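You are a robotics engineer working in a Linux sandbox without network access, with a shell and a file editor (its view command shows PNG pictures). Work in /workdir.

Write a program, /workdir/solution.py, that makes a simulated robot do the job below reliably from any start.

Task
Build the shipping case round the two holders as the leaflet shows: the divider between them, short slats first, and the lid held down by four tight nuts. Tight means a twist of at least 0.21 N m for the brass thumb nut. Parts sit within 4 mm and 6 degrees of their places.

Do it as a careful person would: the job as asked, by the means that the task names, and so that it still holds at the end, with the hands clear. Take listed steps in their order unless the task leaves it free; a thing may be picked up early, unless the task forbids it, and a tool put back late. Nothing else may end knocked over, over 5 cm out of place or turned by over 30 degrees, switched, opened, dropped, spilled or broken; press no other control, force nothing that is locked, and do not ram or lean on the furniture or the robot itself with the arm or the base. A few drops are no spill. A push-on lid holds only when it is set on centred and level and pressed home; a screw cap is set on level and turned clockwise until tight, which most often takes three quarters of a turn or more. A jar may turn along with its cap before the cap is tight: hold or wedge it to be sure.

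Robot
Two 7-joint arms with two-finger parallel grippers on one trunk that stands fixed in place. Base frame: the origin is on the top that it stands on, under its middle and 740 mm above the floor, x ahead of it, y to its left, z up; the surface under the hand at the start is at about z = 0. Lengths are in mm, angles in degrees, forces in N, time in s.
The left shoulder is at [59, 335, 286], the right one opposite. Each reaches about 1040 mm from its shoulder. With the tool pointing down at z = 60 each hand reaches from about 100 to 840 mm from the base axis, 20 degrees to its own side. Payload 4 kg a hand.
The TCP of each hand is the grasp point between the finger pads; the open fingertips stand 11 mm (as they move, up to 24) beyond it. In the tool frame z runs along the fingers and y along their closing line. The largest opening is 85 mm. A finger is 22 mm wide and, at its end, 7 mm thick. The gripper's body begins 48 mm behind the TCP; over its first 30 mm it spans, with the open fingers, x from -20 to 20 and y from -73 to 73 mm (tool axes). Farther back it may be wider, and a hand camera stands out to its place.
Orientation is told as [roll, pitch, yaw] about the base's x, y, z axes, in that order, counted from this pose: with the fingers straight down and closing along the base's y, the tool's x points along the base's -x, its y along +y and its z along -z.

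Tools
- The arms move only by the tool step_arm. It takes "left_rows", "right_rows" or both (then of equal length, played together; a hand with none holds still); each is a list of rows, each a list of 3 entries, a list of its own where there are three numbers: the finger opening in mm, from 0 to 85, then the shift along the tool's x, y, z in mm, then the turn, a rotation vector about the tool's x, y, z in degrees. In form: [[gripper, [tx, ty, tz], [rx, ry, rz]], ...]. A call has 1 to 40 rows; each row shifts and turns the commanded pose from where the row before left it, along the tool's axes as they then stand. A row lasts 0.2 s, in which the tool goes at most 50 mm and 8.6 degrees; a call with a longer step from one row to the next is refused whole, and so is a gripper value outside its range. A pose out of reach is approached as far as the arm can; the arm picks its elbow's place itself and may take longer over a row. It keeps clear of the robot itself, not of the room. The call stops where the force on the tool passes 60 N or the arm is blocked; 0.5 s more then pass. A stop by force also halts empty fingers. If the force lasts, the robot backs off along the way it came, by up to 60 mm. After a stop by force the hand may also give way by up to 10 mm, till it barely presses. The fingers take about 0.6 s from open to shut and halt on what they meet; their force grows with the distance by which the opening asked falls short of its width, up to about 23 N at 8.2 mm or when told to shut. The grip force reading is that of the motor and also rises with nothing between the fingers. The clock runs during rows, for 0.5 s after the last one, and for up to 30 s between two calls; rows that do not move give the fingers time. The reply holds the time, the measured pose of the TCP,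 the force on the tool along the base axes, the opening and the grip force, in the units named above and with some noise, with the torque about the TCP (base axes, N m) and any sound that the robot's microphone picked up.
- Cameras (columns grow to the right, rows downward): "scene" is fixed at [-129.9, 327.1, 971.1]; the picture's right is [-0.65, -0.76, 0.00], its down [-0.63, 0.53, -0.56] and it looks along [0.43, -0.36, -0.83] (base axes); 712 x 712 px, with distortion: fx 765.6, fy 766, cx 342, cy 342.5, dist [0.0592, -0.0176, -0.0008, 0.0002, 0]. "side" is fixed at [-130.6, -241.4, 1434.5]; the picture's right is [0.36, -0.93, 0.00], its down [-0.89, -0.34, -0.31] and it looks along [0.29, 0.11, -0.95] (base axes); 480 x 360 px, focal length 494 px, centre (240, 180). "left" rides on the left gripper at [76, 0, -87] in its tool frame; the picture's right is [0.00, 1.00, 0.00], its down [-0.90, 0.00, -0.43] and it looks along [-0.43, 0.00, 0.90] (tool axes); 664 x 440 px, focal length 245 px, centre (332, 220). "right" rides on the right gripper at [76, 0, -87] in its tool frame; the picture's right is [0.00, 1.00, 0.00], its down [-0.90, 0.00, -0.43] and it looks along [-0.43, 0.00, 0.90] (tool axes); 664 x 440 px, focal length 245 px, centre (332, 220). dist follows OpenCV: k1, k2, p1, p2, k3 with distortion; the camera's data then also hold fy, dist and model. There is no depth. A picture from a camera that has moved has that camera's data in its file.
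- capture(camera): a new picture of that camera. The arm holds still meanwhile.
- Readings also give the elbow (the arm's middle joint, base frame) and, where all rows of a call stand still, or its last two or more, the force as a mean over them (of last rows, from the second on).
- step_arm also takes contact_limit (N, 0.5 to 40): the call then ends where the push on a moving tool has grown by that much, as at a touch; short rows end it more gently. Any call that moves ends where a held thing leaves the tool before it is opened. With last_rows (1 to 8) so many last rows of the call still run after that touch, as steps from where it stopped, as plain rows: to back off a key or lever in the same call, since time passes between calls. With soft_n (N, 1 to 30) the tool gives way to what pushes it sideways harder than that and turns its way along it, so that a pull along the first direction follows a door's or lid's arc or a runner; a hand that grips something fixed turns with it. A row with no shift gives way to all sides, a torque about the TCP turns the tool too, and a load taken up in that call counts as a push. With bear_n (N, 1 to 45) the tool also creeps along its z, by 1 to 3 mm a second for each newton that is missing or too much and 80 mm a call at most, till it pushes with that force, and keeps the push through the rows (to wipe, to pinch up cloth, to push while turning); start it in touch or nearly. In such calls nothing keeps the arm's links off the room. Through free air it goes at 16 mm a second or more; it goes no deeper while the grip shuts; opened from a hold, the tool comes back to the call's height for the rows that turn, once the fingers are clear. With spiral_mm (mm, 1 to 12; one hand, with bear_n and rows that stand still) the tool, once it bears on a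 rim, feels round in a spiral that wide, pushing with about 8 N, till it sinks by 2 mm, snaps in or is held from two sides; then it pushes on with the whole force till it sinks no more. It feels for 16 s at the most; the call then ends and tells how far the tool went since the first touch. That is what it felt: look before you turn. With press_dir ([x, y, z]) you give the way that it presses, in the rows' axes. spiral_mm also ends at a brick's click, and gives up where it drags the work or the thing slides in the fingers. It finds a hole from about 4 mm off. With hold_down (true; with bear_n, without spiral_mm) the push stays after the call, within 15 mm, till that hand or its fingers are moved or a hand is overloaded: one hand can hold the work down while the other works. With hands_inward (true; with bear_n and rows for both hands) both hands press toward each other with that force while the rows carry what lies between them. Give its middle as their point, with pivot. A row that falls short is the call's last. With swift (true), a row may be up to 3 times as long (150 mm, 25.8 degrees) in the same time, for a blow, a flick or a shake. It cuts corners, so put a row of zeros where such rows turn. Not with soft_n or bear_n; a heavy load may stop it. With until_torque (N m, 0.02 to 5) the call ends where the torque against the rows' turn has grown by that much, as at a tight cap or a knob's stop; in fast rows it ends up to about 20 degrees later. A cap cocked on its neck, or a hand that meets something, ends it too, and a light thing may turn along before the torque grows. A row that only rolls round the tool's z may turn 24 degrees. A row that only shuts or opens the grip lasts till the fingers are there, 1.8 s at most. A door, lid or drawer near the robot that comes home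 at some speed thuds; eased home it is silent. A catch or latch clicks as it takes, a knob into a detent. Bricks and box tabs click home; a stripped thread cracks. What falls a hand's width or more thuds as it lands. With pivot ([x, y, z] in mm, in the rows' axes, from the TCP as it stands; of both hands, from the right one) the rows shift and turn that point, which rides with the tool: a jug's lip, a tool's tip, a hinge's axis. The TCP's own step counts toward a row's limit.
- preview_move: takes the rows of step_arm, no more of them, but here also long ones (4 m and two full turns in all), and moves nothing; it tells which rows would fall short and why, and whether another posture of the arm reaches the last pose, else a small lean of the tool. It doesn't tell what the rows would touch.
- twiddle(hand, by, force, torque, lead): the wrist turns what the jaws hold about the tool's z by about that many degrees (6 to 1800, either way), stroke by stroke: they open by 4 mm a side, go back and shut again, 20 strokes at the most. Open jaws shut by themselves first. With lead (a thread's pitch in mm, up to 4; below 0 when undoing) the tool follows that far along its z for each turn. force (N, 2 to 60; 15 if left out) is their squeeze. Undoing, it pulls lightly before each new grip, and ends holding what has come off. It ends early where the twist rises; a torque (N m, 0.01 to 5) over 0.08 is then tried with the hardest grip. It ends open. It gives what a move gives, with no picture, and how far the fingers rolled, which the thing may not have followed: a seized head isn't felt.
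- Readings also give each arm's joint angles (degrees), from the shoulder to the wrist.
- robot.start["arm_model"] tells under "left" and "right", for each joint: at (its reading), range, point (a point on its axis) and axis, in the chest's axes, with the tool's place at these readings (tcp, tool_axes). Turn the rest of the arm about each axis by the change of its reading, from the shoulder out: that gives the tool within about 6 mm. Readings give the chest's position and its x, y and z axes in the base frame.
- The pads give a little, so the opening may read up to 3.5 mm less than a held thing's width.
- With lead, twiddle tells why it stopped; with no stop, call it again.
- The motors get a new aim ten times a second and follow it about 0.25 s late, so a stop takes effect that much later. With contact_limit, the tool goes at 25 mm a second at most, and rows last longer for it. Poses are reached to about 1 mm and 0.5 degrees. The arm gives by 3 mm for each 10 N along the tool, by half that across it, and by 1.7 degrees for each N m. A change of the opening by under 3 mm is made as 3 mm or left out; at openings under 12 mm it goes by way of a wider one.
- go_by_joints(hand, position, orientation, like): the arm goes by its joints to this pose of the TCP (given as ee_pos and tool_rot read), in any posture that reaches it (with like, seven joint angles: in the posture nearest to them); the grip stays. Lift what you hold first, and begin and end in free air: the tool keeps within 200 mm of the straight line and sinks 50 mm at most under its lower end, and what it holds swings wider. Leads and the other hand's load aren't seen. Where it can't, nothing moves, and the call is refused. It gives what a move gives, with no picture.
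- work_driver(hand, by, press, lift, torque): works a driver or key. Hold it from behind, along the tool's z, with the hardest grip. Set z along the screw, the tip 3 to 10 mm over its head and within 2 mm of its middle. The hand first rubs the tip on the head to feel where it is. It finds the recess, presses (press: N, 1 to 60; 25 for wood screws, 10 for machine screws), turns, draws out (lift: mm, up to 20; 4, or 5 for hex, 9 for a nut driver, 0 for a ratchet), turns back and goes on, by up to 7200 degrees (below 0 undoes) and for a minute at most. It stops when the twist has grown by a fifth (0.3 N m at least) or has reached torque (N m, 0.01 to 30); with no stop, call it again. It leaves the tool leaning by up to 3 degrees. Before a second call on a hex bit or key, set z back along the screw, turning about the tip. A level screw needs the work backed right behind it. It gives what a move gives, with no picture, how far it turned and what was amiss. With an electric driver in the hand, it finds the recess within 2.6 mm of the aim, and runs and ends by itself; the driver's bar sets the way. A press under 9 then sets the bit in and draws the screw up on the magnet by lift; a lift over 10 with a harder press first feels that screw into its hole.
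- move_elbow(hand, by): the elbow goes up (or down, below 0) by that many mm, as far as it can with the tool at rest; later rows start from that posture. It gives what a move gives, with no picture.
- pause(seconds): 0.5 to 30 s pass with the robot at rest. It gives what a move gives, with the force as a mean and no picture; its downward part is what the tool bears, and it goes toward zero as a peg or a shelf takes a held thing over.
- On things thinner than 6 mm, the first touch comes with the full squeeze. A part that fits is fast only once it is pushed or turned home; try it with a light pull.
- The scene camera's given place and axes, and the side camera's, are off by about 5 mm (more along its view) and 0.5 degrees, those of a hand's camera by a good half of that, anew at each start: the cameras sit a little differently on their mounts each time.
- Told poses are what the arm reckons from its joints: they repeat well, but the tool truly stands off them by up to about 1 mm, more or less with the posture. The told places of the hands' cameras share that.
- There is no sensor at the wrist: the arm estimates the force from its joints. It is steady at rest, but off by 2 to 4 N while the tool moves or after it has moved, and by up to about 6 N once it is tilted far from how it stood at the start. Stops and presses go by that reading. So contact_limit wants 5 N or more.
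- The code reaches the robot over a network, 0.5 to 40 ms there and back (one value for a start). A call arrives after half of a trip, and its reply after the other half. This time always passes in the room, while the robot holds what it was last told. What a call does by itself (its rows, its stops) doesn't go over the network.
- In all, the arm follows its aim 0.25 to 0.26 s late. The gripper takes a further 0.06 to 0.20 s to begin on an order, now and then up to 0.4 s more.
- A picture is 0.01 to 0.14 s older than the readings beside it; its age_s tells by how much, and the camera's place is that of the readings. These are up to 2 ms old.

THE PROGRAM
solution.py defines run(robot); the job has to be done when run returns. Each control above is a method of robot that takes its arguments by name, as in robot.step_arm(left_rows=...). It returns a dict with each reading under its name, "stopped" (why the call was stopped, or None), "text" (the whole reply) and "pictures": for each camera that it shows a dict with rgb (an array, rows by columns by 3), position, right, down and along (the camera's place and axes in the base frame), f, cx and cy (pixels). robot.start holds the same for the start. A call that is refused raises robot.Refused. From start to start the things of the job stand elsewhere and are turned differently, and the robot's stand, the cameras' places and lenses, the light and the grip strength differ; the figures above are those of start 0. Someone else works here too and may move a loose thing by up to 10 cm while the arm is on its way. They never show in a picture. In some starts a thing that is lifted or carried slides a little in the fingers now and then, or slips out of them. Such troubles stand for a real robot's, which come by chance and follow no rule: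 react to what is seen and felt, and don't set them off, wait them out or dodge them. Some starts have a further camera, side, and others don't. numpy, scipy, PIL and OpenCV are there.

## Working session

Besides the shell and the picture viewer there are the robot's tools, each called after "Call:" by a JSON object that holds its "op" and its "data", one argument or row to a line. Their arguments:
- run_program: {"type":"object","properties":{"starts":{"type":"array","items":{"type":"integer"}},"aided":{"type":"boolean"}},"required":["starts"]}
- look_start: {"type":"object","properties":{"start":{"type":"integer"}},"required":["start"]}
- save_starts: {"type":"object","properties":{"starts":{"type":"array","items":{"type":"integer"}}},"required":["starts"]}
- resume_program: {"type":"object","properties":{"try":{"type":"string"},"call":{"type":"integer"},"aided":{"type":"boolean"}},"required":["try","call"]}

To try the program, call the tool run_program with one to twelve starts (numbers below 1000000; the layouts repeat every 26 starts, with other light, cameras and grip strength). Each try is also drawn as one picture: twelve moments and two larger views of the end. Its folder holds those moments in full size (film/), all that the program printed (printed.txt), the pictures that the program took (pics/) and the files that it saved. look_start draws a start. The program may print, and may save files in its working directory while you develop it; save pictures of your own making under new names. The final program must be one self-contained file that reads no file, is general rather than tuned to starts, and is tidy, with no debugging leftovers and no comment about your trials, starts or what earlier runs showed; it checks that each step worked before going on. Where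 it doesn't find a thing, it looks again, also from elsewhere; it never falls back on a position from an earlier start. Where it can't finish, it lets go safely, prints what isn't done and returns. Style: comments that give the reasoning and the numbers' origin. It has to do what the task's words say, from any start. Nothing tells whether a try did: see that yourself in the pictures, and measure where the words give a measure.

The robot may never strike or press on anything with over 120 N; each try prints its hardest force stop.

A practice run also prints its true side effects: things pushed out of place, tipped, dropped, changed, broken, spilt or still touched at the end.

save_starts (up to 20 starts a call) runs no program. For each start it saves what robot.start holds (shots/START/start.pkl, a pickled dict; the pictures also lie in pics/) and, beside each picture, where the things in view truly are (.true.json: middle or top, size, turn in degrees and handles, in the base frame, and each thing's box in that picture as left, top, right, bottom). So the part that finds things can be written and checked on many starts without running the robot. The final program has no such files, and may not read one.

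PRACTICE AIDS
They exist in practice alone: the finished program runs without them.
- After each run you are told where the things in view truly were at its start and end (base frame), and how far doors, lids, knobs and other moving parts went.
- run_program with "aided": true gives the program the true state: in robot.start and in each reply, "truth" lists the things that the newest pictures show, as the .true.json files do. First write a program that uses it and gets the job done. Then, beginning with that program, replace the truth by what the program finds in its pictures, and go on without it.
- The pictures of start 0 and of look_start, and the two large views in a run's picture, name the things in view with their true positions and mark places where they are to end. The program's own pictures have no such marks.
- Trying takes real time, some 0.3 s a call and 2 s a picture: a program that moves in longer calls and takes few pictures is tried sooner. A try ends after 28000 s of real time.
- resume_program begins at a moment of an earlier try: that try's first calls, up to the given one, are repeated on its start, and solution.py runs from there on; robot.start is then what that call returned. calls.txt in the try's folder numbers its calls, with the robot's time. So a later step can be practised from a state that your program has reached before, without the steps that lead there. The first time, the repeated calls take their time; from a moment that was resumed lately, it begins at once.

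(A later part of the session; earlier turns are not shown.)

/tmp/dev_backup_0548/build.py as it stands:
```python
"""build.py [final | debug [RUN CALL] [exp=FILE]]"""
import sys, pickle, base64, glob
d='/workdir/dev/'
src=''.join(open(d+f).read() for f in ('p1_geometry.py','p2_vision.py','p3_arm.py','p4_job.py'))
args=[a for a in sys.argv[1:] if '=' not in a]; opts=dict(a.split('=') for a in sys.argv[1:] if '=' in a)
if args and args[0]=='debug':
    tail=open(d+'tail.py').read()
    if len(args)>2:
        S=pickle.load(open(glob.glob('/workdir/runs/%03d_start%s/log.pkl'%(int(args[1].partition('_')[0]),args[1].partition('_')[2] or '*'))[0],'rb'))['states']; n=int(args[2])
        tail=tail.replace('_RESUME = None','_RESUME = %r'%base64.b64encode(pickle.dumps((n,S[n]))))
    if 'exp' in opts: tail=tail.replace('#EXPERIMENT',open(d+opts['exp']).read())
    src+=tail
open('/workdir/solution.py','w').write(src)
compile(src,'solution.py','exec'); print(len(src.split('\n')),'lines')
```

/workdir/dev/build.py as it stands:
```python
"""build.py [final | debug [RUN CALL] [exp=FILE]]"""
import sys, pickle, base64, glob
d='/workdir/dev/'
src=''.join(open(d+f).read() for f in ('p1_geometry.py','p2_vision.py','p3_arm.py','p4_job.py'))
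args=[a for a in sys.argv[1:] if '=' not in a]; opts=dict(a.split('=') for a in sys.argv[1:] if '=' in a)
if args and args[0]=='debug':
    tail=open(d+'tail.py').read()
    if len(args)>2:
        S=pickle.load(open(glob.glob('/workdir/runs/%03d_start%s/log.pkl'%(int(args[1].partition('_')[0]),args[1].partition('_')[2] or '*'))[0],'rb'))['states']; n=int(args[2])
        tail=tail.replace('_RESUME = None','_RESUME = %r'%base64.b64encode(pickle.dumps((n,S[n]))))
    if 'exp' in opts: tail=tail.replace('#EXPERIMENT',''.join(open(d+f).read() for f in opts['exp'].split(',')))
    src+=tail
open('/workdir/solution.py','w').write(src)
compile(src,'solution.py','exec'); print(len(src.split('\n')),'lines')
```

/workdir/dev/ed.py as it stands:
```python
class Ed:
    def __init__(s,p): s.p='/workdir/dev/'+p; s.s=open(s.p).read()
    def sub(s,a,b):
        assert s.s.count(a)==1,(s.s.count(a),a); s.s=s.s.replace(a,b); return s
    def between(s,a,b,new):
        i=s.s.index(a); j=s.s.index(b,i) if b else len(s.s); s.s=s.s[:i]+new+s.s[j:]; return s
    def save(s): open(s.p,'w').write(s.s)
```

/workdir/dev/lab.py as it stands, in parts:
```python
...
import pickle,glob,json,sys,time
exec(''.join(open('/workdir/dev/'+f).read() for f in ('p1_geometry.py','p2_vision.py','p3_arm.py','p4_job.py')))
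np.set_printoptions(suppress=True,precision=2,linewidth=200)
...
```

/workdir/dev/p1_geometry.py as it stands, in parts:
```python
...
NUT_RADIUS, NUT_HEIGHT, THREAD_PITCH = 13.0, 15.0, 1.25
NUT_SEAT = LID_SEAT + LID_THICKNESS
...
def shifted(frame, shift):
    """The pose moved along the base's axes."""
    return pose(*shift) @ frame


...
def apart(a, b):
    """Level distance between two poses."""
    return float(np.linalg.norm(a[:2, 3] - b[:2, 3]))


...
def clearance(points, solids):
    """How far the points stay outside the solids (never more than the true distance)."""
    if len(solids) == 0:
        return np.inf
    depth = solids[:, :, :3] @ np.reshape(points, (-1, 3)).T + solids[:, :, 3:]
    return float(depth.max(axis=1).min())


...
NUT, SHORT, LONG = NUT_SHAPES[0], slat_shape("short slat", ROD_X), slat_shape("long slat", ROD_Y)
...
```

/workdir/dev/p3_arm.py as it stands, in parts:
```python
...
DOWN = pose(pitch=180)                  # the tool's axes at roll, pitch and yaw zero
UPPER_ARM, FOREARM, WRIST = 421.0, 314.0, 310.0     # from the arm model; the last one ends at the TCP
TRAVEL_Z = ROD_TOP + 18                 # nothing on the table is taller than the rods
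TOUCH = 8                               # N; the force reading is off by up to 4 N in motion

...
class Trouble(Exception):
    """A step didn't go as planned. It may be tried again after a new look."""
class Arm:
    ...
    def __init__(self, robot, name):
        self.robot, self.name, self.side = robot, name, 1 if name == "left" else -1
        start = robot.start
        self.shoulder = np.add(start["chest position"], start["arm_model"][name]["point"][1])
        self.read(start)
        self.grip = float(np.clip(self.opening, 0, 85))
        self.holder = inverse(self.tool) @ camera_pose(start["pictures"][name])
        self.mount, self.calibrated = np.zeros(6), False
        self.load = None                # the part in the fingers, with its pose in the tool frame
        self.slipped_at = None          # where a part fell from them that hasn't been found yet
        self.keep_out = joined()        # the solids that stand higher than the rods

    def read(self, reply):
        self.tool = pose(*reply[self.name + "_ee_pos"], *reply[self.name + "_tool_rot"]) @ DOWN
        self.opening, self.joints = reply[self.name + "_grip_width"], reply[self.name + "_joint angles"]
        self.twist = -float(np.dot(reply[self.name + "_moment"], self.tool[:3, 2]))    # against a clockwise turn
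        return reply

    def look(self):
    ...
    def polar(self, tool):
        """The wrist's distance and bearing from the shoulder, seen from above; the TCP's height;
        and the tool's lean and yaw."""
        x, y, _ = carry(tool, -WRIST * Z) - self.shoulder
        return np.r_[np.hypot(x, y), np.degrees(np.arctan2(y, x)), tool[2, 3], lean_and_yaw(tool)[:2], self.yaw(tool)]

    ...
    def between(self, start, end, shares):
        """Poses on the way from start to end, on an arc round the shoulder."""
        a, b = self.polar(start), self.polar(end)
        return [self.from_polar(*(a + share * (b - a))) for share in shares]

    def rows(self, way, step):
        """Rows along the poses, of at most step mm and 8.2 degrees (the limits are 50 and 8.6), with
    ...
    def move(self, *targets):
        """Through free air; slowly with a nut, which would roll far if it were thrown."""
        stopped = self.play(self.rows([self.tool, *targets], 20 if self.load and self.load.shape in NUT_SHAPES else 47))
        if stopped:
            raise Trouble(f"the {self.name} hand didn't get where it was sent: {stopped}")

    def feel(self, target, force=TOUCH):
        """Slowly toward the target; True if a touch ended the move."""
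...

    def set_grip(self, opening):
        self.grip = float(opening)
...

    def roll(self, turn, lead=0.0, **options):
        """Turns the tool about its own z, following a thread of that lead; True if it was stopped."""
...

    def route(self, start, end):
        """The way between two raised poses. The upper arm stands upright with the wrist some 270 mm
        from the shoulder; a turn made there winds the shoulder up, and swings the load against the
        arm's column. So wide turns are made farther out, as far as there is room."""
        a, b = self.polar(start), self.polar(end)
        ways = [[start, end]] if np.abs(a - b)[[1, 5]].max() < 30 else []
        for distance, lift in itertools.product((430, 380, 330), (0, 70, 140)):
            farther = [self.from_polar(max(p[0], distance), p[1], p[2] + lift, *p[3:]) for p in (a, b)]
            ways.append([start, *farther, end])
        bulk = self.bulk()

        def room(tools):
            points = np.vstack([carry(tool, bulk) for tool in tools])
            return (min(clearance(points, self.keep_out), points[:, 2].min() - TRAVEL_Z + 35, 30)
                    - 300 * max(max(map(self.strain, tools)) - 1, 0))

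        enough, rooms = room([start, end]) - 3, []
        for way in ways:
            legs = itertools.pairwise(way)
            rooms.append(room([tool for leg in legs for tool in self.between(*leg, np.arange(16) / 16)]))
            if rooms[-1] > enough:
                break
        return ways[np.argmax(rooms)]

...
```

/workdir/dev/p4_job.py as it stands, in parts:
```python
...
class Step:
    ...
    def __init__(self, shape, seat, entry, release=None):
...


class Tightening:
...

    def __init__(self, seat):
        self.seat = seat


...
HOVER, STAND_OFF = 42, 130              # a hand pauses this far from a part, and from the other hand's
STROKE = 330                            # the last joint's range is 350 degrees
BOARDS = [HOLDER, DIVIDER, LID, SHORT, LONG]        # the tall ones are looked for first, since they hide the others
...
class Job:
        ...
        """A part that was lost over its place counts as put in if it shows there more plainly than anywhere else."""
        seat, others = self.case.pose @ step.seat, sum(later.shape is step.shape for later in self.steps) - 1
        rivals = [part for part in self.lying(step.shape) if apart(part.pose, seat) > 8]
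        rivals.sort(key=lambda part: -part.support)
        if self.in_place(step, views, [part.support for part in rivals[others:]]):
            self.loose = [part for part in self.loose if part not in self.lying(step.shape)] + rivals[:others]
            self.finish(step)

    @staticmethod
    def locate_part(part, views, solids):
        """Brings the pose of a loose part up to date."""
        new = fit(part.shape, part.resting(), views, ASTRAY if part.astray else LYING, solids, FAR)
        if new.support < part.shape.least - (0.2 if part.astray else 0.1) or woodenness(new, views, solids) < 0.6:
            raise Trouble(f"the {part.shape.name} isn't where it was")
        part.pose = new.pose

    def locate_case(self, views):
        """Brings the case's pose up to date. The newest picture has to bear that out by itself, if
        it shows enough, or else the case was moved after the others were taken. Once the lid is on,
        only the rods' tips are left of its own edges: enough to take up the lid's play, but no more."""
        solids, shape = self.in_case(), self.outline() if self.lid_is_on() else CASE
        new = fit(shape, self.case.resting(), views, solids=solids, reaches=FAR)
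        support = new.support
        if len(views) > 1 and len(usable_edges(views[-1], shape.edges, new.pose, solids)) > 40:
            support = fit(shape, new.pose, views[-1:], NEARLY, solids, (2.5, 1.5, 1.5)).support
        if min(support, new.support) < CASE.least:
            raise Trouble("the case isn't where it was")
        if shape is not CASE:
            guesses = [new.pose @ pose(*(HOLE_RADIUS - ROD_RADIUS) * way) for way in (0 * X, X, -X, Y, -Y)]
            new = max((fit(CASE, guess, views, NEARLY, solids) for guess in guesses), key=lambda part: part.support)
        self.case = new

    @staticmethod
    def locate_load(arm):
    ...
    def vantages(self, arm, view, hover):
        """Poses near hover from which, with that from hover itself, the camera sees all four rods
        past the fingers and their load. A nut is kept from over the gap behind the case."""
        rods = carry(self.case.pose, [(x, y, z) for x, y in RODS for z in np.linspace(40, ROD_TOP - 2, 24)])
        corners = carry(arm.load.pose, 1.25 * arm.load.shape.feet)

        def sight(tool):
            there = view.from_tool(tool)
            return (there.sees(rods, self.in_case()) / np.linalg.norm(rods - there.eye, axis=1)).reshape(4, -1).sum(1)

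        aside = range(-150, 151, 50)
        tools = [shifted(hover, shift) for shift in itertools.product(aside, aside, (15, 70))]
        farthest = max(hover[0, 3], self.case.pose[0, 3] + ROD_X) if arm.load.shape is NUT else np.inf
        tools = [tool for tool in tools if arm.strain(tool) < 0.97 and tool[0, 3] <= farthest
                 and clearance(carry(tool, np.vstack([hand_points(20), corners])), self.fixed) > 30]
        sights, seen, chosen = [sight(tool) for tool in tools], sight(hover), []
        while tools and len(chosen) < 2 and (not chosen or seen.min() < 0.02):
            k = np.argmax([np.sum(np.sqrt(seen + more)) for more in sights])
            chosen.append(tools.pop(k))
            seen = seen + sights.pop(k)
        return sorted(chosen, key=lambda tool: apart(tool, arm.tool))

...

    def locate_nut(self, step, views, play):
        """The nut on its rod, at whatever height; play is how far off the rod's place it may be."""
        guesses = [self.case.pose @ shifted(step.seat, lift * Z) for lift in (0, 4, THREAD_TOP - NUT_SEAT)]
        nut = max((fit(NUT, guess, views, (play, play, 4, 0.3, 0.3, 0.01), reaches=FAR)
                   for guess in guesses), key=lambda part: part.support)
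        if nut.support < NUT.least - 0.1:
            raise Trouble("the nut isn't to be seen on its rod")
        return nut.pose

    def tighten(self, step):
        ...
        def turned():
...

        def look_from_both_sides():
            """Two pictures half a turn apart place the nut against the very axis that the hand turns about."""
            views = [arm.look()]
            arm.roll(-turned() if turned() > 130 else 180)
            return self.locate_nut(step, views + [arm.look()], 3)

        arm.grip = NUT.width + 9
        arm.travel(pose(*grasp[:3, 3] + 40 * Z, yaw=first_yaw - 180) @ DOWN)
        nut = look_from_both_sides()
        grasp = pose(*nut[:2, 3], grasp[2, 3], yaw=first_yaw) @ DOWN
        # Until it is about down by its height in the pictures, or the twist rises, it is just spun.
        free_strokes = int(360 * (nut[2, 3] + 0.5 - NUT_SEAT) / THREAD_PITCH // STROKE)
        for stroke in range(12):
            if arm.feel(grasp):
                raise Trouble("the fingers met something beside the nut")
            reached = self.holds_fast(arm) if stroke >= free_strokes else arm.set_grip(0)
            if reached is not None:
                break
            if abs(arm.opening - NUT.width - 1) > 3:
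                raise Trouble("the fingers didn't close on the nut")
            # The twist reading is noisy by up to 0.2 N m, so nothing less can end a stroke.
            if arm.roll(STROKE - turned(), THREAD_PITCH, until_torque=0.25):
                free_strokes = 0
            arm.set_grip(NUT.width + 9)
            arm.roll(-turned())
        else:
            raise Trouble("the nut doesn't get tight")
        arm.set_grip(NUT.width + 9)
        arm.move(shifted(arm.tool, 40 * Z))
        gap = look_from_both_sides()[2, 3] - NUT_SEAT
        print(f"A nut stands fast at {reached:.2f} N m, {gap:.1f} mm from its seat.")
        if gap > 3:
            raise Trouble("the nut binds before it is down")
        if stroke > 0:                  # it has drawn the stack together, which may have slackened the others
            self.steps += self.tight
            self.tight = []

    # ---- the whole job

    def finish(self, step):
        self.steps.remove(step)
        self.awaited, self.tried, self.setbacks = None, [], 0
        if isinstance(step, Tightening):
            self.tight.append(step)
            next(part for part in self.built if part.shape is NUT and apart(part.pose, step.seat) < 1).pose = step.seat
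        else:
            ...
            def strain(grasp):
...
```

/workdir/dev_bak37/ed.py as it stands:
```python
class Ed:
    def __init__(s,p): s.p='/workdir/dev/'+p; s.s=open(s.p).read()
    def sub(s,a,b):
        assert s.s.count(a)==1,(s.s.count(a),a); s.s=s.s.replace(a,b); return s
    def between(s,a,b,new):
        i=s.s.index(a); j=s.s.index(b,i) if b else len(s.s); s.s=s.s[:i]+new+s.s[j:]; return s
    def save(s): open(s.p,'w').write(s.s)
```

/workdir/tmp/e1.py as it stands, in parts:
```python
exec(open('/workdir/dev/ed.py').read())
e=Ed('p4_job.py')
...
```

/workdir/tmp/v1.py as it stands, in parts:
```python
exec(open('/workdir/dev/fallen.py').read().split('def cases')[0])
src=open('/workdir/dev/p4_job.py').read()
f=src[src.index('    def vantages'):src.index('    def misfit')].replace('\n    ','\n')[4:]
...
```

```bash
cd /workdir && python3 - <<'E'
exec(open('/workdir/dev/ed.py').read())
e=Ed('p3_arm.py')
e.sub('''        self.read(start)
        self.grip = float(np.clip(self.opening, 0, 85))
''','''        self.grip, self.idle_twist = float(np.clip(start[name + "_grip_width"], 0, 85)), 0.0
        self.read(start)
''')
e.sub('''        self.twist = -float(np.dot(reply[self.name + "_moment"], self.tool[:3, 2]))    # against a clockwise turn
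        return reply
''','''        # The twist against a clockwise turn. Its zero wanders, so it is averaged while the fingers are open.
        reading = -float(np.dot(reply[self.name + "_moment"], self.tool[:3, 2]))
        if self.grip > 0:
            self.idle_twist += (reading - self.idle_twist) / 5
        self.twist = reading - self.idle_twist
''')
e.sub('''UPPER_ARM, FOREARM, WRIST = 421.0, 314.0, 310.0     # from the arm model; the last one ends at the TCP
''','''UPPER_ARM, FOREARM, WRIST = 421.0, 314.0, 310.0     # from the arm model; the last one ends at the TCP
UPRIGHT = 280                           # with the wrist this far out from the shoulder the upper arm is upright
''')
e.sub('''        """The way between two raised poses. The upper arm stands upright with the wrist some 270 mm
        from the shoulder; a turn made there winds the shoulder up, and swings the load against the
        arm's column. So wide turns are made farther out, as far as there is room."""
''','''        """The way between two raised poses. A turn made with the upper arm upright winds the shoulder up,
        and swings the load against the arm's column. So wide turns are made farther out, if there is room."""
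''')
e.sub('''itertools.product((430, 380, 330), (0, 70, 140))''','''itertools.product(UPRIGHT + np.array([150, 100, 50]), (0, 70, 140))''')
e.save()
e=Ed('p4_job.py')
e.sub('''        tools = [tool for tool in tools if arm.strain(tool) < 0.97 and tool[0, 3] <= farthest
                 and clearance(''','''        tools = [tool for tool in tools if arm.strain(tool) < 0.97 and arm.polar(tool)[0] > UPRIGHT
                 and tool[0, 3] <= farthest
                 and clearance(''')
e.sub('''STROKE = 330 ''','''TIGHT, TWIST_NOISE = 0.21, 0.07         # N m: what the task asks of a nut, and the scatter of a reading
STROKE = 330 ''')
e.between('''    @staticmethod
    def holds_fast''','''    def locate_nut''','''    @staticmethod
    def holds_fast(arm):
        """Turns the nut with the full grip, in small steps. Once it stands still, its corners (it is 2 mm
        wider over them, every 45 degrees) force the pads apart. The twist is greatest as they leave a flat,
        so when they have passed from one corner to the next, the nut has had all that the fingers can
        give. Gives the greatest twist read, or None if the nut just turned on."""
        arm.set_grip(0)
        openings, twists, fast = [arm.opening], [], False
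        while len(twists) < 7 or (len(twists) < 30 and (np.ptp(openings[-8:]) > 0.7 or max(twists[-2:]) > 0.3)):
            arm.roll(7, THREAD_PITCH)
            fast |= any(min(corner, arm.opening) > flat + 1 for corner, flat in itertools.combinations(openings, 2))
            openings.append(arm.opening)
            twists.append(arm.twist)
            if fast and max(twists) > TIGHT + TWIST_NOISE:
                break
        return max(twists) if fast else None

''')
e.between('''        # Until it is about down by its height''','''    # ---- the whole job''','''        # Until it is about down by its height in the pictures, or the twist rises, it is just spun.
        spins = 0 if step.down else int(360 * (nut[2, 3] + 0.5 - NUT_SEAT) / THREAD_PITCH // STROKE)
        for stroke in range(20):        # seven whole ones take it down
            if arm.feel(grasp):
                raise Trouble("the fingers met something beside the nut")
            reached = self.holds_fast(arm) if stroke >= spins else arm.set_grip(0)
            if reached is not None:
                break
            if abs(arm.opening - NUT.width - 1) > 3:
                raise Trouble("the fingers didn't close on the nut")
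            self.steps += self.tight    # it draws the stack together, which may slacken the others
            self.tight = []
            if arm.roll(STROKE - turned(), THREAD_PITCH, until_torque=3.6 * TWIST_NOISE):
                spins = 0
            arm.set_grip(NUT.width + 9)
            arm.roll(-turned())
        else:
            raise Trouble("the nut doesn't get tight")
        arm.set_grip(NUT.width + 9)
        arm.move(shifted(arm.tool, 40 * Z))
        gap = look_from_both_sides()[2, 3] - NUT_SEAT
        print(f"A nut stands fast at {reached:.2f} N m, {gap:.1f} mm from its seat.")
        if gap > 3:
            raise Trouble("the nut binds before it is down")
        if reached < TIGHT:
            raise Trouble("the fingers slip on the nut before it is tight")
        step.down = True

''')
e.sub('''    def __init__(self, seat):
        self.seat = seat
''','''    def __init__(self, seat):
        self.seat, self.down = seat, False
''')
e.save()
E
grep -n "= self.read\|return self.read\|self.read(" dev/p3_arm.py dev/p4_job.py
```

```text
dev/p3_arm.py:33:        self.read(start)
dev/p3_arm.py:51:        self.read(self.robot.pause(seconds=0.5))
dev/p3_arm.py:123:            reply = self.read(self.robot.step_arm(**{self.name + "_rows": rows[first:first + 40]}, **options))
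dev/p3_arm.py:219:            self.read(self.robot.move_elbow(hand=self.name, by=100))
dev/p3_arm.py:220:            self.read(self.robot.go_by_joints(
```

```bash
cd /workdir && python3 - <<'E'
exec(open('/workdir/dev/ed.py').read())
e=Ed('p3_arm.py')
e.sub('''            reply = self.read(self.robot.step_arm(**{self.name + "_rows": rows[first:first + 40]}, **options))
''','''            reply = self.robot.step_arm(**{self.name + "_rows": rows[first:first + 40]}, **options)
            self.read(reply)
''')
e.save()
E
python3 dev/build.py debug && awk 'length>120' dev/p*.py | wc -l && python3 - <<'E'
exec(open('/workdir/dev/lab.py').read().split("if __name__")[0])
rng=np.random.default_rng(0)
class A:
    def __init__(s,tight,peak): s.ph=rng.uniform(0,45); s.t=tight; s.p=peak; s.n=0; s.b=rng.normal(0,.03); s.upd()
    def upd(s):
        a=s.ph%45; s.opening=round((25.7+2.3*np.sin(np.pi*a/45)**1.3+rng.normal(0,.1))/.3)*.3
        s.twist=(s.p*(1-a/35) if s.t and a<28 else 0)+rng.normal(0,.06)+s.b
    def set_grip(s,o): pass
    def roll(s,t,l):
        s.n+=1; s.ph+=t*s.t; s.upd()
for t,p in ((0,.3),(1,.27),(1,.33),(1,.6)):
    As=[A(t,p) for _ in range(2000)]; r=[Job.holds_fast(a) for a in As]
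    print(t,p,'none',np.mean([x is None for x in r]),'low',np.mean([x is not None and x<TIGHT for x in r]),'steps',np.mean([a.n for a in As]),max(a.n for a in As))
E
```

```text
1950 lines
0
0 0.3 none 1.0 low 0.0 steps 7.0 7
1 0.27 none 0.0 low 0.01 steps 15.5785 30
1 0.33 none 0.0 low 0.0005 steps 9.2765 30
1 0.6 none 0.0 low 0.0 steps 6.4585 10
```

```bash
cd /workdir && ls && wc -l dev/p*.py solution.py && tail -5 solution.py && ls runs | tail -15
```

```text
dev
dev_bak20
dev_bak25
dev_bak28
dev_bak36
dev_bak37
pics
runs
shots
solution.py
start0
tmp
   380 dev/p1_geometry.py
   418 dev/p2_vision.py
   225 dev/p3_arm.py
   769 dev/p4_job.py
  1949 solution.py
  3741 total
        traceback.print_exc(); _say(traceback.format_exc())
    finally:
        if job: _mark(job, "end")
        pickle.dump(dict(fits=_FITS, views=_VIEWS, states=_STATES), open("log.pkl", "wb"))
        print("end: real %.0f s, robot %.0f s, %d calls, %d steps left" % (time.time() - _T0, proxy.t, proxy.n, len(job.steps)))
036_start109
036_start110
036_start111
037_start112
037_start113
037_start114
037_start115
037_start116
037_start117
037_start118
037_start119
037_start120
037_start121
037_start122
037_start123
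```

```bash
cd /workdir && cat dev/p4_job.py | sed -n 1,420p
```

```text
# ---------------------------------------------------------------- planning

def pinch(bottom, top, width, tilt):
    """The tool on an upright bar: as deep as 3 mm over its bottom, so that the bar doesn't swing
    in the pads (which are 22 mm wide), and leaning by tilt with the pads centred on the bar."""
    tip = bottom + 3 + 11 * np.sin(np.radians(tilt))
    return pose(-(top - tip) / 2 * np.tan(np.radians(tilt)), 0, tip, pitch=tilt) @ DOWN @ pose(z=-tip_reach(width))


def grasps(shape, awkward):
    """Tool poses in the part's frame, each with a cost. A lean of about 20 degrees lifts the camera
    over the part, and lets the arm fold far enough to reach the table beside its own shoulder.
    The awkward ones are for a part that can't be had by the others."""
    turns, offsets = [pose(), pose(yaw=180)], (-30, 30) if awkward else (0,)
    if shape is HOLDER:                 # by a wide board, which leans outward
        wall = pose(0, 35.6, 140, roll=-HOLDER_TAPER)
        return [(turn @ wall @ flip @ pose(pitch=tilt) @ DOWN, abs(tilt) / 30)
                for turn in turns for flip in turns for tilt in ((-15, 27) if awkward else (0, 15))]
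    if shape is DIVIDER:
        return [(turn @ pose(z=DIVIDER_HEIGHT - 2, pitch=tilt) @ DOWN, 0)
                for turn in turns for tilt in ((-18, 18) if awkward else (0,))]
    if shape is NUT:
        return [(pose(yaw=yaw) @ pinch(-0.5, NUT_HEIGHT, shape.width, tilt), tilt / 15)
                for yaw in range(0, 360, 20) for tilt in ((15, 28) if awkward else (0,))]
    bottom, top = (LID_THICKNESS, HANDLE_TOP) if shape is LID else (0, SLAT_HEIGHT)
    return [(turn @ pose(x=offset) @ pinch(bottom, top, shape.width, tilt), abs(tilt - 20) / 25)
            for turn in turns for offset in offsets for tilt in (0, 10, 20, 27, 34)]


def odd_grasps(part):
    """Every way to close the fingers on a part, however it lies: the tool's pose in the part's
    frame, the width gripped, and a cost for leaning, for gripping off the middle and for a shallow grip."""
    middle = part.shape.edges[:, :3].mean(axis=0)
    for hold, width in part.shape.holds:
        for pitch, yaw, depth in itertools.product(range(0, 360, 15), (0, 180), (-1, 2.5, 6, 10)):
            grasp = hold @ pose(pitch=pitch) @ pose(z=depth - tip_reach(width), yaw=yaw)
            lean = 1 + (part.pose @ grasp)[2, 2]
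            yield grasp, width, 4 * lean + np.linalg.norm(hold[:3, 3] - middle) / 50 + (10 - depth) / 8


def tipping_grasps(shape):
    """The ways to grip a fallen nut so that it can be set down a quarter turn nearer to upright: the tool's pose,
    the width gripped, a cost, and the nut as it is to rest then, both posed in its present frame. The tool leans
    one way to take it and the other way to set it down; both times a corner of the pads is 2 mm over the table."""
    k = NUT_SHAPES.index(shape)
    for yaw in range(0, 1 if shape.period else 360, 20):
        tipped = Part(NUT_SHAPES[k - 1], pose(yaw=yaw) @ NUT_LIES[k] @ inverse(NUT_LIES[k - 1]))
        for lean, flip in ((60, 0), (50, 0), (40, 180), (30, 180)):
            after, before = 2 + 11 * np.cos(np.radians(lean)), 2 + 11 * np.sin(np.radians(lean))
            tip = pose(yaw=yaw) @ pose(after - carry(NUT_LIES[k - 1], 10 * Z)[2], 0, before, pitch=lean)
            yield tip @ pose(z=tip_reach(NUT.width), yaw=flip) @ DOWN, NUT.width, (60 - lean) / 20, tipped


def upward(tool):
    """The steepest way up in the plane of the pads: along it the fingers slide clear of a part."""
    return unit(Z - tool[2, 1] * tool[:3, 1])


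# meeting: where the hand holds the part out and the grasp by which the other one takes it, if it changes hands;
# tipped: how it is set down again, if it is a fallen nut
Plan = collections.namedtuple("Plan", "cost arm part grasp width opening meeting tipped", defaults=[None, None])


class Step:
    """One part to put in. seat is its pose in the case's frame; its underside meets what guides
    it at the height entry, and it is let go at the height release."""

    def __init__(self, shape, seat, entry, release=None):
        self.shape, self.seat, self.entry = shape, seat, entry
        self.release = seat[2, 3] if release is None else release


class Tightening:
    """A nut on its rod that is to be run down to its seat and tightened."""
    shape = None

    def __init__(self, seat):
        self.seat, self.down = seat, False


def leaflet_steps():
    steps = [Step(DIVIDER, pose(z=FLOOR_TOP), RAIL_TOP)]
    steps += [Step(HOLDER, pose(0, side * HOLDER_Y, FLOOR_TOP), BLOCK_TOP) for side in (1, -1)]
    # No finger fits beside the holders, so a slat is let go just over their rims, once the rods
    # are right through it; they guide it the rest of the way.
    free = HOLDER_HEIGHT + FLOOR_TOP - 1
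    for layer in range(3):
        z = FLOOR_TOP + 2 * layer * SLAT_HEIGHT
        steps += [Step(SHORT, pose(0, side * ROD_Y, z), ROD_TOP, free) for side in (1, -1)]
        steps += [Step(LONG, pose(side * ROD_X, 0, z + SLAT_HEIGHT, yaw=90), ROD_TOP, free) for side in (1, -1)]
    steps.append(Step(LID, pose(z=LID_SEAT, yaw=90), ROD_TOP))
    for x, y in RODS:
        steps += [Step(NUT, pose(x, y, THREAD_TOP), ROD_TOP), Tightening(pose(x, y, NUT_SEAT))]
    return steps


# x, y, z, pitch and yaw for the left hand, mirrored for the right one. The camera looks on its half
# of the table from all round, which is what shows how it is mounted.
SURVEY = [(400, 470, 270, 25, 10), (500, 400, 320, 15, 70), (420, 430, 290, 0, 150),
          (410, 250, 260, 10, 130), (330, 170, 270, 20, 60), (480, 130, 330, 20, 0)]
# How far a fit may move a part between the flat pads, if it is held fast and if it has slid
STEADY, SLID = (1.0, 0.7, 0.7, 0.3, 0.3, 0.4), (4, 1.0, 3, 0.3, 4, 0.5)
NEARLY = (1, 1, 0.3, 0.1, 0.1, 0.5)     # how far a fit may move the case once it is nearly right
SEATED = (1.5, 1.5, 1, 0.5, 0.5, 1)     # the play that a part has in the case
ASTRAY = (3, 3, 3, 2, 2, 2)             # how far a fit may move a part that may lie any way
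HOVER, STAND_OFF = 42, 130              # a hand pauses this far from a part, and from the other hand's
TIGHT, TWIST_NOISE = 0.21, 0.07         # N m: what the task asks of a nut, and the scatter of a reading
STROKE = 330                            # the last joint's range is 350 degrees
BOARDS = [HOLDER, DIVIDER, LID, SHORT, LONG]        # the tall ones are looked for first, since they hide the others


# ---------------------------------------------------------------- the job

class Job:
    def __init__(self, robot):
        self.arms = [Arm(robot, "right"), Arm(robot, "left")]
        self.mishaps = (Trouble, robot.Refused)
        self.steps = leaflet_steps()    # those still to do
        self.case = None
        self.built = []                 # parts in the case, posed in its frame
        self.tight = []                 # tightenings that no later one has put in doubt
        self.loose = []                 # parts on the table
        self.fixed = joined()           # all else that takes up room
        self.stale = list(self.arms)    # the arms whose half of the table wants a new look
        self.busy = self.arms[0]
        self.taken_from = None          # where the part in the fingers lay, unless it has changed hands
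        self.awaited = None             # the step whose part has been over its place, but not yet seen in it
        self.tried = []                 # the grasps that were tried for this step
        self.setbacks = 0               # of this step
        # The arms' columns, the camera mast and the wall behind the table
        for x, y, _ in [arm.shoulder for arm in self.arms] + [(0, 0, 0)]:
            self.keep_clear_of(box((x - 50, x + 50), (y - 50, y + 50), (0, 340)))
        self.keep_clear_of(box((670, 900), (-1000, 1000), (0, 1000)))

    # ---- what is where

    def keep_clear_of(self, solid):
        self.fixed = joined(self.fixed, solid)
        for arm in self.arms:
            arm.keep_out = self.fixed

    def in_case(self):
        return moved(solids_of(self.built), self.case.pose)

    def obstacles(self, but=None):
        parts = [part for part in self.loose + [self.case] if part is not but]
        return joined(solids_of(parts), self.in_case(), self.fixed)

    def lying(self, shape):
        return [part for part in self.loose if part.shape.name == shape.name]

    def missing(self, shape):
        return sum(step.shape is shape for step in self.steps) - len(self.lying(shape))

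    def lid_is_on(self):
        return any(part.shape is LID for part in self.built)

    def other(self, arm):
        return self.arms[arm is self.arms[0]]

    def make_way_for(self, arm):
        self.busy = arm
        self.other(arm).park()

    def survey(self, arm):
        """Looks over the arm's half of the table and notes afresh what lies there. After each
        setback it looks from other places."""
        self.make_way_for(arm)
        arm.grip, views = 85.0, []
        aside = carry(pose(yaw=137 * self.setbacks), min(12 * self.setbacks, 36) * X)
        tools = [pose(x, y * arm.side, z, 0, pitch, yaw * arm.side) @ DOWN for x, y, z, pitch, yaw in SURVEY]
        if arm.slipped_at is not None:  # and from all round the place where something fell
            spot = pose(np.clip(arm.slipped_at[0], 340, 440), np.clip(arm.slipped_at[1], -520, 520), 310)
            middle = arm.middle_yaw(spot @ DOWN)
            tools += [spot @ pose(yaw=middle - turn * arm.side) @ pose(x=-90) @ DOWN for turn in range(150, -151, -60)]
        for tool in (shifted(tool, aside) for tool in tools):
            if arm.strain(tool) < 1:
                arm.travel(tool)
                views.append(arm.look())
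        if not arm.calibrated:
            arm.mount, sightings = calibrate(views)
            if sightings < 25:
                raise Trouble(f"the {arm.name} camera saw too few holes to be calibrated")
            arm.calibrated = True
            for view in views:
                view.camera = view.told @ twist(arm.mount)
        self.find_case(views)
        self.find_parts(arm, views)
        if self.other(arm).calibrated:  # both halves have been seen
            self.find_strays(views)
        if self.awaited:
            self.find_in_case(self.awaited, views)
        if all(self.missing(shape) <= 0 for shape in ([NUT] if self.lid_is_on() else BOARDS)):
            arm.slipped_at = None

    def outline(self):
        """The parts in it hide more and more of the case, so it is looked for by all that shows from above."""
        rows = np.vstack([placed(part.shape.edges, part.pose) for part in [Part(CASE, pose())] + self.built])
        return Shape("case", [rows[~hidden(rows[:, :3], 2000 * Z, solids_of(self.built))]])

    def find_case(self, views):
        whole, fits = self.outline(), []
        guesses = [part.pose for part in candidates(whole, views, (230, 580, -300, 300), 6)]
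        for guess in guesses + ([self.case.resting()] if self.case else []):
            guess = guess @ pose(yaw=180 * (guess[0, 0] < 0))       # it looks the same both ways round
            fits.append(fit(whole, guess, views, solids=moved(solids_of(self.built), guess)))
        best = max(fits, key=lambda part: part.support, default=None)
        if best is None or best.support < CASE.least:
            raise Trouble("the case wasn't found")
        best.shape = CASE
        if self.case is None:           # the leaflet stands behind it, a little to a side, and leans back
            fits = [fit(LEAFLET, pose(*best.pose[:2, 3] + (94, aside), pitch=30), views, (6, 6, 0.1, 0.1, 0.5, 1),
                        best.solids(), FAR) for aside in range(-80, 81, 8)]
            self.keep_clear_of(max(fits, key=lambda part: part.support).solids())
        self.case = best

    def find_parts(self, arm, views):
        middle = self.case.pose[1, 3]
        region = (110, 660, *sorted((middle - 110 * arm.side, 690 * arm.side)))
        self.loose = [part for part in self.loose if (part.pose[1, 3] - middle) * arm.side < 0]
        for shape in BOARDS + [NUT]:
            count = sum(step.shape is shape for step in self.steps)
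            if count == 0:
                continue
            others = [part for part in self.loose if part not in self.lying(shape)]
            solids = joined(solids_of(others), self.in_case(), self.case.solids(), self.fixed)
            guesses = candidates(shape, views, region, 2 * count + 5)
            if self.lid_is_on():        # from now on a nut may have fallen
                guesses += nut_candidates(views, region, solids)
            for part in detect(guesses, views, count, solids):
                self.loose = [old for old in self.loose if old in others or apart(old.pose, part.pose) > 12] + [part]

    def find_strays(self, views):
        """A part that is missing has fallen over, or onto something. There its edges may show poorly,
        so less is asked of them once the work has got stuck."""
        shapes = [shape for shape in BOARDS if self.missing(shape) > 0]
        strays = stray_edges(views, self.loose, self.obstacles()) if shapes else []
        leniency = 0.04 * np.clip(self.setbacks - 2, 0, 3)
        for shape in shapes:
            self.loose += detect_astray(shape, views, strays, self.missing(shape), self.obstacles(), leniency)
        x, y, _ = self.case.pose[:3, 3]
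        for level, dx, dy in ((NUT_SEAT, 70, 108), (LID_SEAT + HANDLE_TOP, 14, 54)):      # the lid and its handle
            if self.lid_is_on() and self.missing(NUT) > 0:
                guesses = nut_candidates(views, (x - dx, x + dx, y - dy, y + dy), self.obstacles(), level)
                self.loose += detect(guesses, views, self.missing(NUT), self.obstacles())

    def find_in_case(self, step, views):
        """A part that was lost over its place counts as put in if it shows there more plainly than anywhere else."""
        seat, others = self.case.pose @ step.seat, sum(later.shape is step.shape for later in self.steps) - 1
        rivals = [part for part in self.lying(step.shape) if apart(part.pose, seat) > 8]
        rivals.sort(key=lambda part: -part.support)
        if self.in_place(step, views, [part.support for part in rivals[others:]]):
            self.loose = [part for part in self.loose if part not in self.lying(step.shape)] + rivals[:others]
            self.finish(step)

    @staticmethod
    def locate_part(part, views, solids):
        """Brings the pose of a loose part up to date."""
        new = fit(part.shape, part.resting(), views, ASTRAY if part.astray else LYING, solids, FAR)
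        if new.support < part.shape.least - (0.2 if part.astray else 0.1) or woodenness(new, views, solids) < 0.6:
            raise Trouble(f"the {part.shape.name} isn't where it was")
        part.pose = new.pose

    def locate_case(self, views):
        """Brings the case's pose up to date. The newest picture has to bear that out by itself, if
        it shows enough, or else the case was moved after the others were taken. Once the lid is on,
        only the rods' tips are left of its own edges: enough to take up the lid's play, but no more."""
        solids, shape = self.in_case(), self.outline() if self.lid_is_on() else CASE
        new = fit(shape, self.case.resting(), views, solids=solids, reaches=FAR)
        support = new.support
        if len(views) > 1 and len(usable_edges(views[-1], shape.edges, new.pose, solids)) > 40:
            support = fit(shape, new.pose, views[-1:], NEARLY, solids, (2.5, 1.5, 1.5)).support
        if min(support, new.support) < CASE.least:
            raise Trouble("the case isn't where it was")
        if shape is not CASE:
            guesses = [new.pose @ pose(*(HOLE_RADIUS - ROD_RADIUS) * way) for way in (0 * X, X, -X, Y, -Y)]
            new = max((fit(CASE, guess, views, NEARLY, solids) for guess in guesses), key=lambda part: part.support)
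        self.case = new

    @staticmethod
    def locate_load(arm):
        """Takes a picture and finds how the part now lies in the fingers. One picture tells little of
        its depth and swing between the pads, so it counts as unmoved unless another pose fits better,
        and the more so the farther off that is."""
        view = arm.look()
        shape, held, inside = arm.load.shape, arm.load.pose, [view.in_hand()]
        best = fit(shape, held, inside, STEADY)
        down = unit(-arm.tool[2, :3] * (1, 0, 1))       # the way its weight draws it between the pads
        guesses = [pose(*slide * down + 12 * Z, pitch=swing) @ pose(z=-12) @ held
                   for slide in (0, 6, 12) for swing in ((0, -8, 8, -16, 16) if best.support < 0.6 else (0,))]

        def merit(part):
            change = np.linalg.norm(untwist(inverse(held) @ part.pose).reshape(2, 3), axis=1)
            return part.support - change @ (0.005, 0.025)

        other = max((fit(shape, guess, inside, SLID, reaches=(10, *FAR)) for guess in guesses), key=merit)
        if merit(other) > merit(best) + 0.08:
            best = other
        if best.support < 0.35:
            raise Trouble(f"the {shape.name} can't be made out in the fingers")
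        arm.load, view.load = best, best.solids()
        return view

    # ---- taking a part from the table

    def tool_at(self, seat, held, height):
        """The tool's pose that has the held part over its seat, with its underside at that height."""
        return self.case.pose @ shifted(seat, (height - seat[2, 3]) * Z) @ inverse(held)

    def seats(self, arm, step, held):
        """The part fits either way round (a nut any way): for each way that the arm can manage in
        this grip, its cost, the tool's yaw and the seat."""
        options = []
        solids = joined(self.case.solids(), self.in_case(), self.fixed)
        for yaw in range(0, 360, step.shape.period or 20):
            seat = step.seat @ pose(yaw=yaw)
            low, high = (self.tool_at(seat, held, z) for z in (step.release, TRAVEL_Z + 10))
            strain = max(arm.strain(low), arm.strain(high))
            if strain < 1 and clearance(carry(low, hand_points(round(step.shape.width) + 8)), solids) > 0.5:
                options.append((3 * strain ** 12, arm.yaw(high), seat))
        return options

    @staticmethod
    def easiest(seats, yaw):
        """Cost and pose of the best of the seats for a tool that comes from this yaw."""
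        return min(((cost + abs(there - yaw) / 400, seat) for cost, there, seat in seats),
                   key=lambda option: option[0], default=(np.inf, None))

    def approaches(self, arm, part, grasp, width):
        """The finger openings that have room on the way to this grasp, each after its cost. The tool
        leans by 63 degrees at most, which keeps the wrist and the forearm above the table's things."""
        frame = part.resting()
        tool = frame @ grasp
        if tool[2, 2] > -0.45 or carry(tool, hand_points(round(width)))[:, 2].min() < 1.5:
            return
        strain = max(arm.strain(tool), arm.strain(shifted(tool, TRAVEL_Z * Z)))
        if strain > 1:
            return
        repeats = sum(3 * (not differ(tool, earlier)) + (apart(tool, earlier) < 20) / 2 for earlier in self.tried)
        way, solids = [shifted(tool, back * upward(tool)) for back in (0, HOVER / 2, HOVER)], self.obstacles(but=part)
        own = np.vstack([carry(inverse(there) @ frame, part.shape.edges[:, :3]) for there in way])
        for opening in {min(round(width) + spare, 85) for spare in (20, 13, 8, 6)}:
            points = np.vstack([carry(there, hand_points(opening)) for there in way])
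            room = min(clearance(points, solids), (opening - width) / 2)
            # The fingers' tapered backs may nudge a neighbour by 2 mm.
            if room > -2 and points[:, 2].min() > 1.5 and clearance(own, hand_solids(opening)) > 1:
                yield 3 * strain ** 12 + repeats + 7 / (room + 2.5), opening

    def in_reach(self, arm, parts):
        """The parts on the arm's side of the case, or on it."""
        return [part for part in parts if arm.calibrated and (part.pose[1, 3] - self.case.pose[1, 3]) * arm.side > -110]

    def direct_plans(self, step, parts, awkward):
        """The ways for one hand to take one of the parts and set it in."""
        width = step.shape.width
        for arm in self.arms:
            near = self.in_reach(arm, parts)
            for grasp, cost in grasps(step.shape, awkward) if near else []:
                seats = self.seats(arm, step, inverse(grasp))
                for part in near if seats else []:
                    effort = cost + self.easiest(seats, arm.yaw(part.pose @ grasp))[0]
                    effort += 2 * (step.shape is NUT and step.seat[1, 3] * arm.side < 0)    # each hand its own rods
                    for more, opening in self.approaches(arm, part, grasp, width):
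                        yield Plan(effort + more, arm, part, grasp, width, opening)

    def tipping_plans(self, nuts):
        """The ways to take one of the nuts that don't lie upright. If it can't be tipped where it is,
        it is first moved as it lies."""
        for arm in self.arms:
            for nut in self.in_reach(arm, nuts):
                moves = [(grasp, width, 6 + cost, Part(nut.shape, pose())) for grasp, width, cost in odd_grasps(nut)]
                for grasp, width, cost, tipped in [*tipping_grasps(nut.shape), *moves]:
                    for more, opening in self.approaches(arm, nut, grasp, width):
                        yield Plan(3 + cost + more, arm, nut, grasp, width, opening, tipped=tipped)

    def meetings(self, giver, grasp, opening, takes, shape):
        """The ways to pass a part that is held by this grasp to the other hand, which may use one of
        the takes: each a cost, the giver's pose and the take. The hands meet over the middle of the
        table, pointing down and toward each other, each with its wrist on its own side."""
        taker = self.other(giver)
        for take, cost in takes:
            room = min(clearance(carry(inverse(grasp) @ take @ pose(z=-back), hand_points(round(shape.width) + 20)),
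                                 hand_solids(opening)) for back in (0, HOVER / 2))
            wrists = carry(grasp, -WRIST * Z) - carry(take, -WRIST * Z)
            if room < 10 or np.linalg.norm(wrists) < 220:
                continue
            turn = Rotation.align_vectors([giver.side * Y, -Z], [wrists, grasp[:3, 2] + take[:3, 2]], [np.inf, 1])[0]
            facing = twist(np.r_[0, 0, 0, turn.as_rotvec(degrees=True)]) @ pose(*-take[:3, 3])
            for x, z, yaw in itertools.product((340, 420), (340, 420), (-30, 0, 30)):
                frame = pose(x, 0, z, yaw=yaw) @ facing
                strain = max(arm.strain(frame @ tool @ pose(z=-back)) for back in (0, STAND_OFF)
                             for arm, tool in ((giver, grasp), (taker, take)))
                if strain < 0.95:
                    yield cost + 3 * strain ** 6 + 20 / room + abs(yaw) / 100, (frame @ grasp, take)

    def two_handed_plans(self, step, parts):
        """The best few ways for one hand to take a part as it can and pass it to the other."""
        for arm in self.arms:
            takes = [(take, cost + awkward) for awkward in (False, True) for take, cost in grasps(step.shape, awkward)
                     if self.seats(self.other(arm), step, inverse(take))]
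            picks = [Plan(cost + more, arm, part, grasp, width, opening)
                     for part in self.in_reach(arm, parts) for grasp, width, cost in odd_grasps(part)
                     for more, opening in sorted(self.approaches(arm, part, grasp, width))[:1]]
            found = 0
            for plan in sorted(picks, key=lambda plan: plan.cost):
                cost, meeting = min(self.meetings(arm, plan.grasp, plan.opening, takes, step.shape),
                                    key=lambda option: option[0], default=(0, None))
                if meeting:
                    yield plan._replace(cost=plan.cost + cost, meeting=meeting)
                    found += 1
                if found > 20:
                    break

    def plan(self, step):
        """The simplest plan with most room to spare; after setbacks the less simple ones count too.
        A part that has gone astray is taken first, since it may lie on the others."""
        parts = self.lying(step.shape)
        for group in ([part for part in parts if part.astray and self.setbacks < 4], parts):
            ready = [part for part in group if part.shape is step.shape]
            plans = list(self.direct_plans(step, ready, False))
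```

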